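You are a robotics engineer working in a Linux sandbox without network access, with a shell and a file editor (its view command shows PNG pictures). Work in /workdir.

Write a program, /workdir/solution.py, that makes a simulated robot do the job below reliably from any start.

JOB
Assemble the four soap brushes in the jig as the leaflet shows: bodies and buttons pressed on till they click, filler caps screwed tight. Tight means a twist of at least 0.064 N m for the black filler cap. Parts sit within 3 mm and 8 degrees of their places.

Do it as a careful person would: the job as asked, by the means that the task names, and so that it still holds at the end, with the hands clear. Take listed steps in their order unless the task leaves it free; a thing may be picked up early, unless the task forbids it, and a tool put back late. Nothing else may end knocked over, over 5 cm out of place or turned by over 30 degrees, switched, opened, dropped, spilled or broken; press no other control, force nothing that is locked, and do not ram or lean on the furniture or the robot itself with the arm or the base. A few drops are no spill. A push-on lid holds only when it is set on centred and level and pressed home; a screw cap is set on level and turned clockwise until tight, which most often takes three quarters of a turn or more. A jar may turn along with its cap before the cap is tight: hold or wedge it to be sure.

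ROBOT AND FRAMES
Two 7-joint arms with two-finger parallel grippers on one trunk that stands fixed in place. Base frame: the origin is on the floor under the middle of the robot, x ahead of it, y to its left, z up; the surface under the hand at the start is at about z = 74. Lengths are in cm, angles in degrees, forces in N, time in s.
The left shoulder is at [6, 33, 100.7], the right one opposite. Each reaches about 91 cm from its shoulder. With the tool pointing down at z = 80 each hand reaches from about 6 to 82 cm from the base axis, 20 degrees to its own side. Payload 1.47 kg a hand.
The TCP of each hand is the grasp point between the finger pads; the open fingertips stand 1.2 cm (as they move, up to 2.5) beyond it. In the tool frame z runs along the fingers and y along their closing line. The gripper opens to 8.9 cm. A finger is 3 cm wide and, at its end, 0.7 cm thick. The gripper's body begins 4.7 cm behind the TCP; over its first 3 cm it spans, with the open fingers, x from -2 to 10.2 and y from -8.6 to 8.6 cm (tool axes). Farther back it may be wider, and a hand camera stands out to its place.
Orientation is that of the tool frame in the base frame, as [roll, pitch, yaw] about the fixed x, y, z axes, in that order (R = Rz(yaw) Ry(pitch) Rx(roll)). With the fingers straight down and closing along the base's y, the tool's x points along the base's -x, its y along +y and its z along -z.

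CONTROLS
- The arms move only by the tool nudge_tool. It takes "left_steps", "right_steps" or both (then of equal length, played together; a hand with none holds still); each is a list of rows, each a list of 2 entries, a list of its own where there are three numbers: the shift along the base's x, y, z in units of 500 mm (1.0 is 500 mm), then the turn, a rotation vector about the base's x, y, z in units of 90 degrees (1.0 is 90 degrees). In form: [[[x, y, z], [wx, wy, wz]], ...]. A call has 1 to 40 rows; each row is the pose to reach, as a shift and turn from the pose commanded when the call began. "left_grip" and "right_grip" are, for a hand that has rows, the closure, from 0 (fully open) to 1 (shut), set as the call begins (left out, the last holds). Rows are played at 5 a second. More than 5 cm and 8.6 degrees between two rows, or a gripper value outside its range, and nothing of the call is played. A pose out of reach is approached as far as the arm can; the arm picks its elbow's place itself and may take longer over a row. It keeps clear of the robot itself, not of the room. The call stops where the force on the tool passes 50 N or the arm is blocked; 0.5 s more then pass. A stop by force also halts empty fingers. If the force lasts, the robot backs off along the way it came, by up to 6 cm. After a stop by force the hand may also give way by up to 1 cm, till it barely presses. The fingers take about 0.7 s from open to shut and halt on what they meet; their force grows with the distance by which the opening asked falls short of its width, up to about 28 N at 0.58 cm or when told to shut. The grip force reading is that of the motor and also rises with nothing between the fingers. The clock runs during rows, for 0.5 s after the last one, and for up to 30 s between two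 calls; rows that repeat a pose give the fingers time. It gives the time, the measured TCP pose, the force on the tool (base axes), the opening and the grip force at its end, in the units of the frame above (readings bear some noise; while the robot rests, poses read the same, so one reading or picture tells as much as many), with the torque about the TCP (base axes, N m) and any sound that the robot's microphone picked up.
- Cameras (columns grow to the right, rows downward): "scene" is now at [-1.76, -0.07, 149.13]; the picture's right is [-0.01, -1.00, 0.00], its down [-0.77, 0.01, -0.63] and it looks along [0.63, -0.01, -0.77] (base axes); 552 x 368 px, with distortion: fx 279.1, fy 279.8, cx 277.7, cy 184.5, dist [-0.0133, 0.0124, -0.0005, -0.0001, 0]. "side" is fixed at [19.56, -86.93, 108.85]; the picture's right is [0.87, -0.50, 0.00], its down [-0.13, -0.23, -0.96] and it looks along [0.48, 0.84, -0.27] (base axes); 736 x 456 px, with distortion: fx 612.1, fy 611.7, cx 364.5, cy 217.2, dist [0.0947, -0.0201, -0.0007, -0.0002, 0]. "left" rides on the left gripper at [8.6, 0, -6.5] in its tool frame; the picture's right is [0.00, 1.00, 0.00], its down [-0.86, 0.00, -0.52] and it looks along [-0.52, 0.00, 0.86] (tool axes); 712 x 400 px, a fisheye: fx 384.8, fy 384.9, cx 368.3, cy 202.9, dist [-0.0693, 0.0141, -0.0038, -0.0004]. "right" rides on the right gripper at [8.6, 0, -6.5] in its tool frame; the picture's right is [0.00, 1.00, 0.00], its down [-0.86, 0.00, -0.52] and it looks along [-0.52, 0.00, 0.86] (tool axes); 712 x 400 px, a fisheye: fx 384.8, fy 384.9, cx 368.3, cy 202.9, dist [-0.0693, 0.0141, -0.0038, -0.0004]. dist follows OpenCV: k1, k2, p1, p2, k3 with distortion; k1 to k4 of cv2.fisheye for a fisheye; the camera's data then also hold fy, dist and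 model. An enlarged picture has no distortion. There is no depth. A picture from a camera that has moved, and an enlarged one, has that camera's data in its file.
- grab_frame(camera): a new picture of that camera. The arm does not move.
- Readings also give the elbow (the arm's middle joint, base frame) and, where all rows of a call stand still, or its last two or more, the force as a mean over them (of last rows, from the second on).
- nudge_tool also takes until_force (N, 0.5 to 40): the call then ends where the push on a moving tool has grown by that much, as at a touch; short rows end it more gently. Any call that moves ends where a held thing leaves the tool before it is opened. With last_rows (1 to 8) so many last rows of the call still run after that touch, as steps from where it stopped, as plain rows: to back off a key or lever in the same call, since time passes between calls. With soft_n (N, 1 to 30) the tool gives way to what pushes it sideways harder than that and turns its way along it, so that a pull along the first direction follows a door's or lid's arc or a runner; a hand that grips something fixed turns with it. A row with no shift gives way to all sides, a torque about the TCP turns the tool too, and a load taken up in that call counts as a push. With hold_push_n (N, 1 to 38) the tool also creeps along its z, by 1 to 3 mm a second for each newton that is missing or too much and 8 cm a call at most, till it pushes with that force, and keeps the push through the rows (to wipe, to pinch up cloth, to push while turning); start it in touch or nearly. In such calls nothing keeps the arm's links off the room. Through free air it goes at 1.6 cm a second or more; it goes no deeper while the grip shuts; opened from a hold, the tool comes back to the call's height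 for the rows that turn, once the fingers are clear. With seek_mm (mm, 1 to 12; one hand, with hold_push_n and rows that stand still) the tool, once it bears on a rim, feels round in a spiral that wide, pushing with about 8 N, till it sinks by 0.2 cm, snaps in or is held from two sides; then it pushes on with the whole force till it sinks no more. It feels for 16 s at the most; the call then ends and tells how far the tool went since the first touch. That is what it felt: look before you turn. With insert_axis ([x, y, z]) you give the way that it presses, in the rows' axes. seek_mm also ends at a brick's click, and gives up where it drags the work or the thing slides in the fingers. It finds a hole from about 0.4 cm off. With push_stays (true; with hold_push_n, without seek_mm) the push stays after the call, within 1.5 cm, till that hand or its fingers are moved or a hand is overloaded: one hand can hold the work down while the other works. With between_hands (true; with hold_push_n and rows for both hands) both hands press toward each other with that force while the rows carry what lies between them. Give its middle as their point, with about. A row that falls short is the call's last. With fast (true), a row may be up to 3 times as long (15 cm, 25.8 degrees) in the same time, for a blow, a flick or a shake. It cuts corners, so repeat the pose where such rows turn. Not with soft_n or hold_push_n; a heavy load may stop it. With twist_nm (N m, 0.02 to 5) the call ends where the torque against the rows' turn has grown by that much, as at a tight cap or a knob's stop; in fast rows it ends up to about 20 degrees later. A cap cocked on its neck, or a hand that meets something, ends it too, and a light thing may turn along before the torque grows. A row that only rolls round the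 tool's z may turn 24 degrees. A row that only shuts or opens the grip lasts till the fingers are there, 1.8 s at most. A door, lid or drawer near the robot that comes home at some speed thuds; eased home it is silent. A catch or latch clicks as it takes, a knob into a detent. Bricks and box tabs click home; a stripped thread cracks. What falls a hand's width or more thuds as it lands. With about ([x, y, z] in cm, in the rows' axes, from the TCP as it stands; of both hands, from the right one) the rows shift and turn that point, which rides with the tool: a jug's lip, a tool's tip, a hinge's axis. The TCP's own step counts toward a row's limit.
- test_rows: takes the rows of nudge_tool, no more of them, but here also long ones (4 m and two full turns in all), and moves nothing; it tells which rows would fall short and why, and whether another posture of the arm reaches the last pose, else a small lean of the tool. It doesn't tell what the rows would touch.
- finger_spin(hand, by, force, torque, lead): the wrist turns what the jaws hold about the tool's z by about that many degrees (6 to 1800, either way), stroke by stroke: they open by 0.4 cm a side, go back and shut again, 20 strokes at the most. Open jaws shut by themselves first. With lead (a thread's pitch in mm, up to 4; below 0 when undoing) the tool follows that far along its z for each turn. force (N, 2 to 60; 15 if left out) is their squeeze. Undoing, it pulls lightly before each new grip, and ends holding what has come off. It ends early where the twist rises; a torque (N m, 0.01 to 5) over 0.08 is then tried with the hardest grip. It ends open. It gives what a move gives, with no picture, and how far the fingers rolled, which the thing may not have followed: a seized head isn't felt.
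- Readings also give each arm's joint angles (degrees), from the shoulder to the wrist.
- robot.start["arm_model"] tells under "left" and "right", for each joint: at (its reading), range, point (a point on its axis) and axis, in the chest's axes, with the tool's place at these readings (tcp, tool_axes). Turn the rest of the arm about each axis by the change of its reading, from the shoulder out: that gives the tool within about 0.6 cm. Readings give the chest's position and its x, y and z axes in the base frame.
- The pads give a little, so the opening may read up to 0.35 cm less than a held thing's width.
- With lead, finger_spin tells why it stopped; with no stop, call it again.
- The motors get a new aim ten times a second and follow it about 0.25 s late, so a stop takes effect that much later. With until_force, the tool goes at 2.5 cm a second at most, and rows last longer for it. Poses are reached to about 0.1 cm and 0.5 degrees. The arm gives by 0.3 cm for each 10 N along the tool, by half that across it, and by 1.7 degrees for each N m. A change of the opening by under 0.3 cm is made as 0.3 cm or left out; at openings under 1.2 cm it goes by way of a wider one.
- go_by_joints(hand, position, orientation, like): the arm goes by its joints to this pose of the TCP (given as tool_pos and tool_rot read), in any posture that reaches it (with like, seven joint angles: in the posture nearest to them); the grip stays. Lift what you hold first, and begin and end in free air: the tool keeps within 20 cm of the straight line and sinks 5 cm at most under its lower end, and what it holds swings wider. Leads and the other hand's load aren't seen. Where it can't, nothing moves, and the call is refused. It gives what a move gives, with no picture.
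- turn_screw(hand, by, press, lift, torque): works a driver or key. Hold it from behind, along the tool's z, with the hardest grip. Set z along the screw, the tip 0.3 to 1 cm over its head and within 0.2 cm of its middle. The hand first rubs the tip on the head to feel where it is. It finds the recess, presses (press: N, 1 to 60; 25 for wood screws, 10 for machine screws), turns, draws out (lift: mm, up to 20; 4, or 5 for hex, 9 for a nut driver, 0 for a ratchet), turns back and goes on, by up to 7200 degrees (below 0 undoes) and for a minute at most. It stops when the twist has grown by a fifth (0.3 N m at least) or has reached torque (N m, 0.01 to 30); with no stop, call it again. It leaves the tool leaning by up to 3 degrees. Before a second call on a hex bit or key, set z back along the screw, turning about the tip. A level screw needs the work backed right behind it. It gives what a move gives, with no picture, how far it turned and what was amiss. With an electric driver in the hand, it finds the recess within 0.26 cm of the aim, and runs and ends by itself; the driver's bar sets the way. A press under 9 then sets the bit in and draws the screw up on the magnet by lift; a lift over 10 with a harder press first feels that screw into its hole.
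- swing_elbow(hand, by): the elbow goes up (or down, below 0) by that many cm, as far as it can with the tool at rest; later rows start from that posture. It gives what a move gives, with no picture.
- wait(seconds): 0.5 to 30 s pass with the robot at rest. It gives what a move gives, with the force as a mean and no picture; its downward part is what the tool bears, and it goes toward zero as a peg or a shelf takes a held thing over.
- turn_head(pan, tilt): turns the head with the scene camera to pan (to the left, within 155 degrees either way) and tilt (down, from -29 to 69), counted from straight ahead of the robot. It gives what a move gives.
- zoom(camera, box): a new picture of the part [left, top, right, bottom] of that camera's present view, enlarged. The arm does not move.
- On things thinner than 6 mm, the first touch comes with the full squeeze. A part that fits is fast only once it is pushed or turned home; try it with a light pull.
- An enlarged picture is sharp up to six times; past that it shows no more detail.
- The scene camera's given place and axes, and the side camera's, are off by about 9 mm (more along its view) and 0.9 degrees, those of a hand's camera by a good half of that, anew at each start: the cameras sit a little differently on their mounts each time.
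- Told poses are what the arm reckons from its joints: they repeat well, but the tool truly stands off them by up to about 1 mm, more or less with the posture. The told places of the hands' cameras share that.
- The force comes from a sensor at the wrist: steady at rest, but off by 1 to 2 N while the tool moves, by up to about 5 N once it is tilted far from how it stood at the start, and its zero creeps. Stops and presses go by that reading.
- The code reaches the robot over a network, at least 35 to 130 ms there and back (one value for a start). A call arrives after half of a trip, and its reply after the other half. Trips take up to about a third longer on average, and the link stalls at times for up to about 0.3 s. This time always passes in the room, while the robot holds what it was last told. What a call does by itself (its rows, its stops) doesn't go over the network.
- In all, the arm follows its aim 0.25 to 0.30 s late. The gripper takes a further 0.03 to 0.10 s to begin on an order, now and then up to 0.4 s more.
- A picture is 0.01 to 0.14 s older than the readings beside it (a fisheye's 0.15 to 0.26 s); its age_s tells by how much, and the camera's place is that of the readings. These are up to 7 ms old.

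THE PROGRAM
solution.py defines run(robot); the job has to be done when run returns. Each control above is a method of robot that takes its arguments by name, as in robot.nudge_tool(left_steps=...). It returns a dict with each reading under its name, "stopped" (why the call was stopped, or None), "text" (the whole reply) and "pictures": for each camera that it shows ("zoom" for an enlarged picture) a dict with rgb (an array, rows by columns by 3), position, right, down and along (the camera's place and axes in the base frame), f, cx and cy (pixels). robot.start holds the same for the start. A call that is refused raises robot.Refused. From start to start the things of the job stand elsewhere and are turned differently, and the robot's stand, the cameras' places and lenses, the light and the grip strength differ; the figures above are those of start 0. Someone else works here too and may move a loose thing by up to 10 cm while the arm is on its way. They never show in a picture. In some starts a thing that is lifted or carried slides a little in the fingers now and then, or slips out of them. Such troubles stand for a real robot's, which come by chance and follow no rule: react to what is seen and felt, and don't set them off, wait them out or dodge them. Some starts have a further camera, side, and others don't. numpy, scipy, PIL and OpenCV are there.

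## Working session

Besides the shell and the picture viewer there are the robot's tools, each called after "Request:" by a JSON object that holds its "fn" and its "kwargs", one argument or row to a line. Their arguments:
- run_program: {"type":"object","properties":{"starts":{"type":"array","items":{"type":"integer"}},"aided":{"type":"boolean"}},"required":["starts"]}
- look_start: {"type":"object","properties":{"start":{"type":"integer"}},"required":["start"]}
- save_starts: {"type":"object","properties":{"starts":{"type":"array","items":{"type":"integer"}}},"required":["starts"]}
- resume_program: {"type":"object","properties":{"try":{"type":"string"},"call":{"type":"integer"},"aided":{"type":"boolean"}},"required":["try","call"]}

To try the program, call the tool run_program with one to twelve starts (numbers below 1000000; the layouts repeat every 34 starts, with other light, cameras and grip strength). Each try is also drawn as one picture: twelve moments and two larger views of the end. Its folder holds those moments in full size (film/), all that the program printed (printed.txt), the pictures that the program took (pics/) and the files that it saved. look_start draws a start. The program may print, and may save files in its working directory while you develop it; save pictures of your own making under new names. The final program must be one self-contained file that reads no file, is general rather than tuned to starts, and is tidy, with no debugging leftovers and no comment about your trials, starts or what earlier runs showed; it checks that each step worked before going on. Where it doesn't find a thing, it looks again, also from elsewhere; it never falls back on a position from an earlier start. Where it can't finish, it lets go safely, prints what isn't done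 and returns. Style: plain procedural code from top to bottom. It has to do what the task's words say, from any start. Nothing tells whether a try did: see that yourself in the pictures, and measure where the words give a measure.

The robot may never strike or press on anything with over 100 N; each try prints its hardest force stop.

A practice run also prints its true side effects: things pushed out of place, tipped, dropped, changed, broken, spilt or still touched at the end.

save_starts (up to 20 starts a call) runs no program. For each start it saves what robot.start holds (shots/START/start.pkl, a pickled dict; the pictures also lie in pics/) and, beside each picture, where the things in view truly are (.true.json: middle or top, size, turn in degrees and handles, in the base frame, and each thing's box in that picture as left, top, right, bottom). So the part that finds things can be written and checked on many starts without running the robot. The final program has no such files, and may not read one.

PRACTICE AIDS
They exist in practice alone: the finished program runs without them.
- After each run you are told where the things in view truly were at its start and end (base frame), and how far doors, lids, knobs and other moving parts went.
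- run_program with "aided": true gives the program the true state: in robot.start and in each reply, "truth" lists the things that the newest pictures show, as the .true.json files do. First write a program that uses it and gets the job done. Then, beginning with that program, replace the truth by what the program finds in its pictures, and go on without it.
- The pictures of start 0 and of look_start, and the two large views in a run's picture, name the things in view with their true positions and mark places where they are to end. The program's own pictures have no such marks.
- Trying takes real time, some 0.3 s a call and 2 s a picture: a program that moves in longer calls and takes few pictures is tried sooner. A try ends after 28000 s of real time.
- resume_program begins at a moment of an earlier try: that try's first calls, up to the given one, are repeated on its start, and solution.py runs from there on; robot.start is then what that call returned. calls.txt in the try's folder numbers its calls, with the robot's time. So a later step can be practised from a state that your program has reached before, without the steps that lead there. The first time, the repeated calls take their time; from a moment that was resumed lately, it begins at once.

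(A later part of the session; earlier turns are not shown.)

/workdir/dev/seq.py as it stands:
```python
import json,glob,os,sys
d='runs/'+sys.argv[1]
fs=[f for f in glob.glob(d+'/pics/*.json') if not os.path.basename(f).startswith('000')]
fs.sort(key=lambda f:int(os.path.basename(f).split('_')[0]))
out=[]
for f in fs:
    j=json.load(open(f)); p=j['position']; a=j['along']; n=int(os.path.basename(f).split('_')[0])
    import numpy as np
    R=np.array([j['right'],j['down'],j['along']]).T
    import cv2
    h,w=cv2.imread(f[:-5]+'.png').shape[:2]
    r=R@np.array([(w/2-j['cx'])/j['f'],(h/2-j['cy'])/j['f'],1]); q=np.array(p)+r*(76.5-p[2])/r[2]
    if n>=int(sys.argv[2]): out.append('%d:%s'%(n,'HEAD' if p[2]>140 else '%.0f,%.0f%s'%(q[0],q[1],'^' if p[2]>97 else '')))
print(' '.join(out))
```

View /workdir/dev/longcaps_035.png

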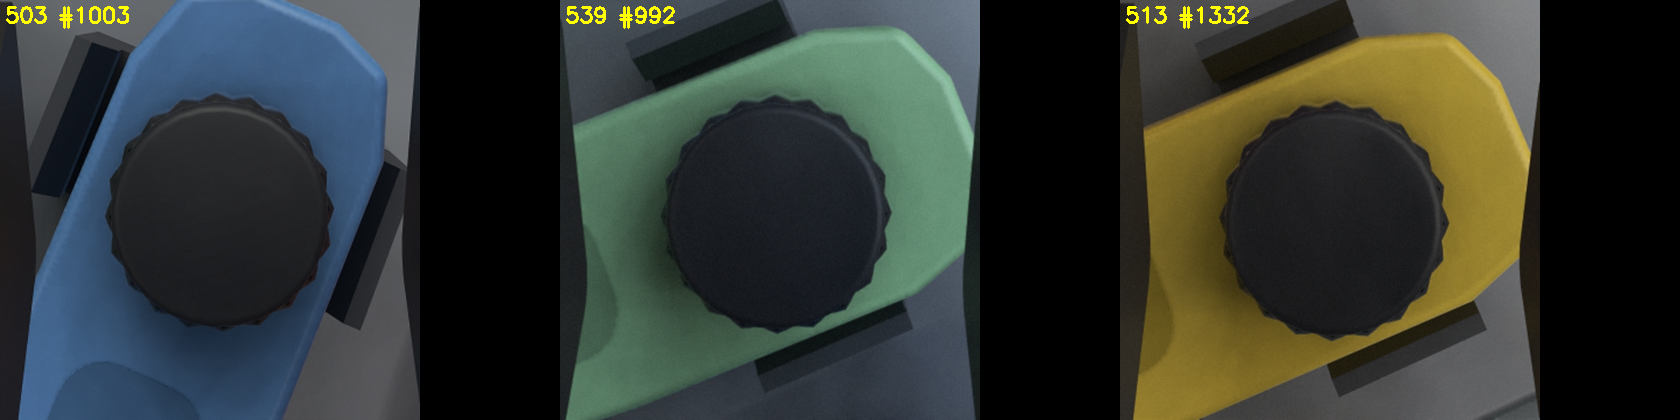

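View /workdir/runs/035_start513/film.png

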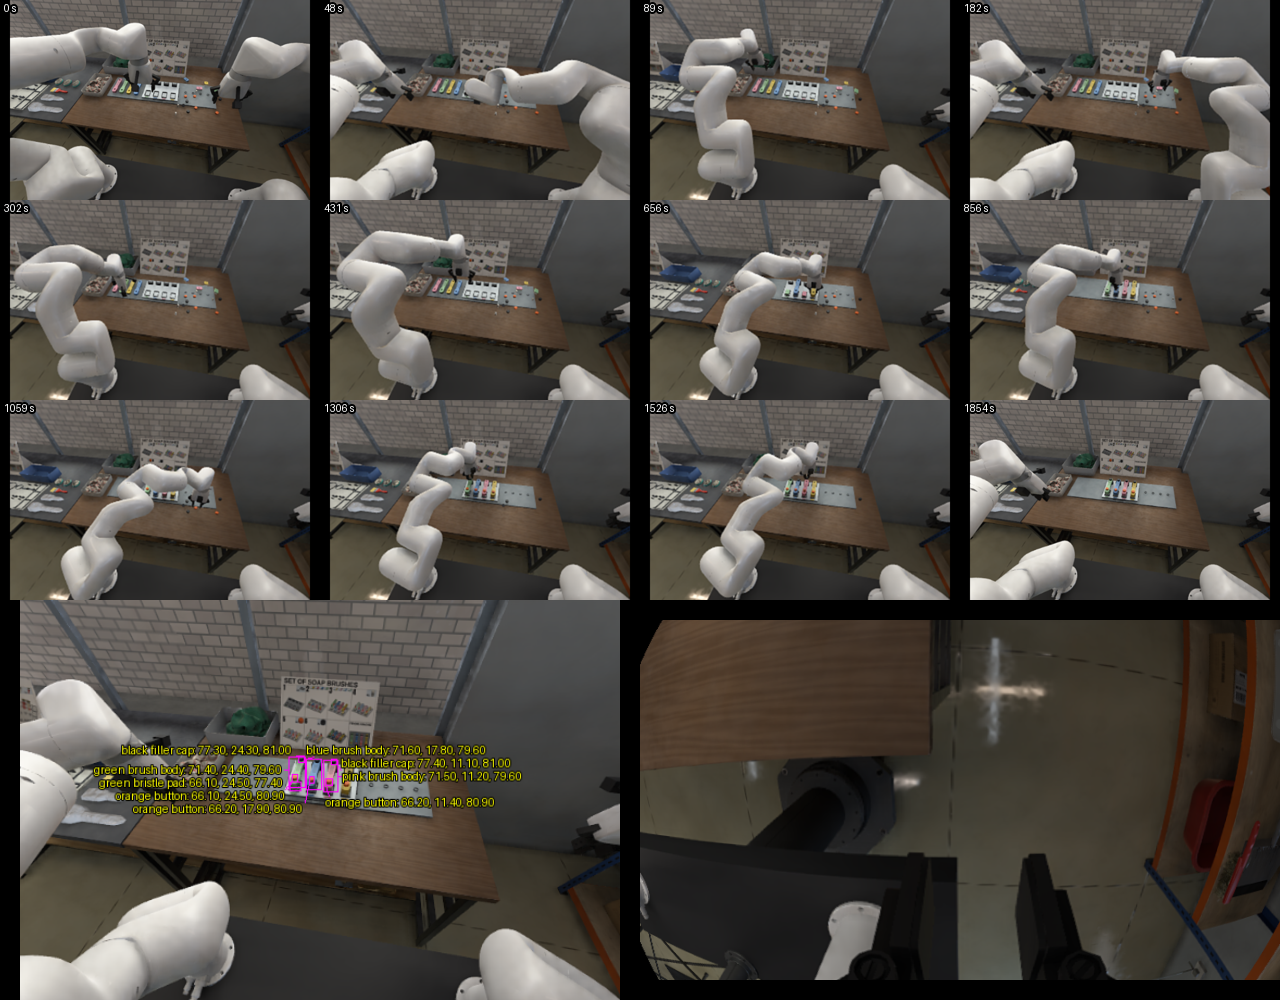

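```bash
cd /workdir && for d in runs/034_start*; do b=$(basename $d); echo "== $b"; python dev/seq.py $b 740 | tr ' ' '\n' | awk -F: '{n=$1; if (p && n-p>70) printf "%s(%d calls) ", $0, n-p; p=n} END{print ""}'; cat $d/printed.txt | cut -c1-260; done; diff <(cat runs/034_start283/solution.py) solution.py | head -80
```

```text
== 034_start283
829:69,13(80 calls) 921:69,6(84 calls) 1017:72,-1(85 calls) 1110:71,-8(85 calls) 
JOB OVER at 1627.2
CAP 0 held True job: 730 deg 0.169 Nm | recheck: 0.5:0.11 1.2:0.17 2.4:0.16 3.0:0.19 3.9:0.17
CAP 1 held True job: 731 deg 0.189 Nm | recheck: 0.7:0.19 1.6:0.21 2.7:0.19 3.8:0.19 4.8:0.19
CAP 2 held True job: 730 deg 0.270 Nm | recheck: 0.6:0.24 1.4:0.27 2.3:0.28 3.4:0.28 4.4:0.28
CAP 3 held True job: 730 deg 0.317 Nm | recheck: 0.4:0.17 1.6:0.24 2.4:0.26 3.2:0.28 4.2:0.29
== 034_start306
889:71,8(82 calls) 979:72,2(78 calls) 1066:72,-5(78 calls) 1215:72,-12(82 calls) 
JOB OVER at 1746.2
CAP 0 held True job: 731 deg 0.192 Nm | recheck: 0.5:0.17 1.1:0.19 2.5:0.15 3.8:0.16 4.5:0.17
CAP 1 held True job: 731 deg 0.309 Nm | recheck: 0.5:0.28 1.4:0.27 2.3:0.28 3.4:0.29 4.4:0.30
CAP 2 held True job: 728 deg 0.299 Nm | recheck: 0.7:0.18 1.6:0.24 2.3:0.30
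CAP 3 held True job: 730 deg 0.209 Nm | recheck: 0.7:0.18 1.3:0.26 2.3:0.26 3.4:0.24 4.5:0.24
== 034_start314
879:61,5(83 calls) 968:61,-2(80 calls) 1111:61,-9(80 calls) 
JOB OVER at 1596.3
CAP 0 held True job: 727 deg 0.176 Nm | recheck: 0.7:0.15 1.5:0.18 2.6:0.19 3.8:0.19 4.6:0.18
CAP 1 held True job: 731 deg 0.199 Nm | recheck: 0.6:0.21 1.4:0.24 2.5:0.24 3.5:0.23 4.6:0.22
CAP 2 held True job: 730 deg 0.170 Nm | recheck: 0.7:0.18 1.9:0.19 2.5:0.19 3.4:0.19 4.5:0.20
CAP 3 held True job: 731 deg 0.191 Nm | recheck: 0.4:0.18 1.5:0.19 2.3:0.18 3.3:0.17 4.4:0.17
== 034_start317
849:70,15(82 calls) 936:70,9(79 calls) 1031:71,-1(84 calls) 1119:71,-8(80 calls) 
JOB OVER at 1565.1
CAP 0 held True job: 731 deg 0.190 Nm | recheck: 0.4:0.07 1.4:0.18 2.3:0.18 3.2:0.18 4.1:0.20
CAP 1 held True job: 729 deg 0.190 Nm | recheck: 0.6:0.22 1.7:0.23 2.5:0.24 3.6:0.22 4.4:0.21
CAP 2 held True job: 730 deg 0.300 Nm | recheck: 0.3:0.19 1.2:0.30
CAP 3 held True job: 729 deg 0.281 Nm | recheck: 0.9:0.06 1.4:0.28 2.4:0.26 3.5:0.29 4.4:0.29
== 034_start318
867:76,24(80 calls) 958:76,18(83 calls) 1043:77,11(77 calls) 1128:77,5(77 calls) 
JOB OVER at 1613.5
CAP 0 held True job: 731 deg 0.199 Nm | recheck: 0.6:0.21 1.8:0.20 2.4:0.19 3.7:0.18 4.4:0.20
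CAP 1 held True job: 727 deg 0.237 Nm | recheck: 0.7:0.20 1.6:0.22 2.8:0.20 3.8:0.18 4.8:0.21
CAP 2 held True job: 728 deg 0.190 Nm | recheck: 0.4:0.16 1.3:0.24 2.5:0.22 3.3:0.22 4.3:0.18
CAP 3 held True job: 728 deg 0.170 Nm | recheck: 0.4:0.27 1.4:0.31
== 034_start322
822:72,3(81 calls) 915:71,-4(84 calls) 1004:71,-11(81 calls) 1094:71,-18(82 calls) 
JOB OVER at 1550.4
CAP 0 held True job: 729 deg 0.190 Nm | recheck: 0.5:0.16 1.1:0.20 2.0:0.19 3.1:0.15 4.2:0.16
CAP 1 held True job: 728 deg 0.263 Nm | recheck: 0.5:0.16 1.6:0.17 2.4:0.20 3.4:0.22 4.3:0.22
CAP 2 held True job: 729 deg 0.200 Nm | recheck: 0.3:0.06 1.4:0.18 2.0:0.19 3.1:0.17 4.1:0.18
CAP 3 held True job: 729 deg 0.294 Nm | recheck: 0.6:0.22 1.5:0.28 2.5:0.29 3.5:0.31
== 034_start325
908:76,19(84 calls) 1002:76,13(86 calls) 1125:76,7(115 calls) 1315:77,-1(128 calls) 
JOB OVER at 1880.4
CAP 0 held True job: 728 deg 0.267 Nm | recheck: 0.6:0.23 1.6:0.24 2.4:0.26 3.5:0.23 4.6:0.25
CAP 1 held True job: 727 deg 0.270 Nm | recheck: 0.6:0.25 1.5:0.27 2.5:0.30
CAP 2 held True job: 737 deg 0.303 Nm | recheck: 0.5:0.25 1.4:0.31
CAP 3 held True job: 729 deg 0.222 Nm | recheck: 0.6:0.18 1.3:0.17 2.8:0.15 3.6:0.18 4.9:0.16
== 034_start331
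834:69,14(82 calls) 928:70,7(86 calls) 1021:72,-1(81 calls) 1123:73,-8(92 calls) 
HEARD 534.5  thud
LOST body 534.5
JOB OVER at 1597.9
CAP 0 held True job: 728 deg 0.230 Nm | recheck: 0.8:0.09 1.4:0.19 2.3:0.19 3.5:0.17 4.2:0.18
CAP 1 held True job: 730 deg 0.177 Nm | recheck: 0.6:0.22 1.5:0.24 2.6:0.22 3.5:0.21 4.5:0.21
CAP 2 held True job: 730 deg 0.300 Nm | recheck: 0.6:0.16 1.7:0.27 2.7:0.28 3.7:0.27 4.7:0.27
CAP 3 held True job: 729 deg 0.229 Nm | recheck: 0.5:0.13 1.3:0.26 2.2:0.27 3.1:0.28 4.2:0.27
== 034_start336
827:65,13(84 calls) 920:65,7(85 calls) 1014:66,-0(82 calls) 1103:66,-7(81 calls) 
JOB OVER at 1514.6
CAP 0 held True job: 731 deg 0.179 Nm | recheck: 0.6:0.20 1.7:0.22 2.9:0.19 3.8:0.19 4.8:0.18
CAP 1 held True job: 729 deg 0.289 Nm | recheck: 0.6:0.18 1.3:0.27 2.2:0.27 3.2:0.28 4.3:0.28
CAP 2 held True job: 728 deg 0.320 Nm | recheck: 0.5:0.11 1.2:0.21 2.3:0.25 3.4:0.29 4.1:0.29
CAP 3 held True job: 729 deg 0.300 Nm | recheck: 0.5:0.24 1.2:0.32
== 034_start377
895:75,22(83 calls) 989:75,17(85 calls) 1111:76,10(100 calls) 1200:77,5^(78 calls) 
JOB OVER at 1690.2
CAP 0 held True job: 732 deg 0.211 Nm | recheck: 0.5:0.14 1.5:0.29 2.4:0.31
CAP 1 held True job: 729 deg 0.277 Nm | recheck: 0.6:0.16 1.7:0.26 2.7:0.28 3.7:0.30
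CAP 2 held True job: 729 deg 0.270 Nm | recheck: 0.5:0.24 1.6:0.28 2.7:0.29 3.6:0.28 4.7:0.28
CAP 3 held True job: 731 deg 0.182 Nm | recheck: 0.6:0.24 1.6:0.23 2.8:0.24 3.9:0.21 4.9:0.21
== 034_start435
962:76,14(101 calls) 1126:77,8^(153 calls) 1211:76,0(76 calls) 1296:76,-6(77 calls) 
JOB OVER at 1766.5
CAP 0 held True job: 754 deg 0.268 Nm | recheck: 0.8:0.11 1.4:0.19 2.4:0.21 3.2:0.22 4.4:0.27
CAP 1 held True job: 730 deg 0.215 Nm | recheck: 0.4:0.17 1.4:0.14 2.4:0.13 3.1:0.14 4.5:0.12
CAP 2 held True job: 728 deg 0.299 Nm | recheck: 0.6:0.18 1.4:0.29 2.4:0.31
CAP 3 held True job: 730 deg 0.321 Nm | recheck: 0.2:0.15 1.0:0.32
== 034_start469
1192:77,15(175 calls) 1287:76,8(87 calls) 1394:77,0(96 calls) 1532:76,-6(81 calls) 
HEARD 656.0  thud
LOST body 656.0
LOST plunger 920.4
LOST cap 1412.7
JOB OVER at 2202.9
CAP 0 held True job: 735 deg 0.168 Nm | recheck: 0.6:0.13 1.3:0.17 2.3:0.18 3.3:0.15 4.5:0.13
CAP 1 held True job: 732 deg 0.300 Nm | recheck: 0.7:0.14 1.5:0.18 2.7:0.19 3.7:0.24 4.7:0.27
CAP 2 held True job: 730 deg 0.233 Nm | recheck: 0.5:0.16 1.3:0.27 2.2:0.29 3.0:0.28 4.3:0.26
CAP 3 held True job: 728 deg 0.300 Nm | recheck: 0.8:0.12 1.4:0.20 2.5:0.20 3.4:0.19 4.4:0.27
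1981,2052d1980
< 
< 
< _job, _screw_on, _caps = run, screw_on, []
< 
< 
< def screw_on(plan, station):
<     done = _screw_on(plan, station)
<     if not done:
<         print("NOT SCREWED", station, state["turned"][station], holding(plan))
<     if done:
<         _caps.append((station, dict(plan, part=dict(plan["part"])), tool_pose(plan["hand"]),
<                       state["turned"][station], twist_on(plan)))
<     return done
< 
< 
< def run(robot):
<     _job(robot)
<     print("JOB OVER at", state["reply"]["clock"])
<     take("scene", carried(state["bench"], box_corners((-8, 18), (-16, 16), (0, 6))))
<     for station, plan, pose, turned, twist in _caps:
<         hand = plan["hand"]
<         goal = turned_about(pose, carried(pose, plan["part"]["grasp"][:3, 3]), 6)
<         why = travel(hand, lifted(goal, HOVER), width=plan["width"] + FINGER_GAP, settle=2)
<         tare(hand)
<         why = why, descend(hand, goal, 6)
<         if any(why):
<             print("recheck approach", why, (tool_pose(hand)[:3, 3] - goal[:3, 3]).round(2))
<         command("wait", seconds=1)
<         tare(hand)
<         set_width(hand, 0)
<         curve, angle = [], 0.0
<         for _ in range(5):
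<             angle += turn_cap(plan, station, 1.0)
<             command("wait", seconds=0.6)
<             curve.append((angle, twist_on(plan)))
<             if curve[-1][1] > 0.3:
<                 break
<         print("CAP %d held %s job: %.0f deg %.3f Nm | recheck:" % (station, holding(plan), turned, twist),
<               " ".join("%.1f:%.2f" % c for c in curve))
<         let_go(hand, plan["width"] + FINGER_GAP)
<     park()
< 
< 
< _command, _lose, _turn_cap, _is_tight = command, lose, turn_cap, is_tight
< 
< 
< def command(name, **arguments):
<     reply = _command(name, **arguments)
<     heard = reply["text"].partition("heard:")[2].split("\n")[0]
<     if heard and "snap" not in heard:
<         print("HEARD", reply["clock"], heard[:80])
<     return reply
< 
< 
< def lose(plan):
<     print("LOST", plan["part"]["kind"], state["reply"]["clock"])
<     return _lose(plan)
< 
< 
< def turn_cap(plan, station, angle, **options):
<     done = _turn_cap(plan, station, angle, **options)
<     with open("turns.txt", "a") as f:
<         f.write("%d %.1f %.3f %s %s\n" % (station, state["turned"][station], twist_on(plan),
<                                         load_on(plan["hand"]).round(2).tolist(), state["reply"]["stopped"]))
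<     return done
< 
< 
< def is_tight(plan, station):
<     done = _is_tight(plan, station)
<     if not done:
<         print("TEST FAILED", station, state["turned"][station], twist_on(plan), holding(plan))
<     return done
```

```bash
cd /workdir && md5sum solution.py runs/035_start503/solution.py && grep -n -i "print(\|debug\|todo\|trial\|earlier run\|start [0-9]\|open(\|imread\|imwrite\|truth" solution.py; grep -n "^import\|^from" solution.py; head -14 solution.py
```

```text
ccb3eefad9e035a752101100f4704dc7  solution.py
ccb3eefad9e035a752101100f4704dc7  runs/035_start503/solution.py
1969:        print("Nothing is done: the jig and its labels were not found.")
1978:            print(f"Not done: the {state['colours'][station]} brush, from its {kind} on.")
7:import functools
9:import cv2
10:import numpy as np
11:from scipy.optimize import least_squares
12:from scipy.spatial import KDTree
13:from scipy.spatial.transform import Rotation
"""Assembles four soap brushes in their jig, in the order of the leaflet.

Lengths are in cm, angles in degrees, forces in N. A pose is a 4 x 4 matrix. The jig's frame has
its origin on the plate in the middle of the row of pockets, with x toward the cradles. A part's
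frame has its origin in the middle of its underside (a body's: under its bore), with z upward.
"""
import functools

import cv2
import numpy as np
from scipy.optimize import least_squares
from scipy.spatial import KDTree
from scipy.spatial.transform import Rotation
```

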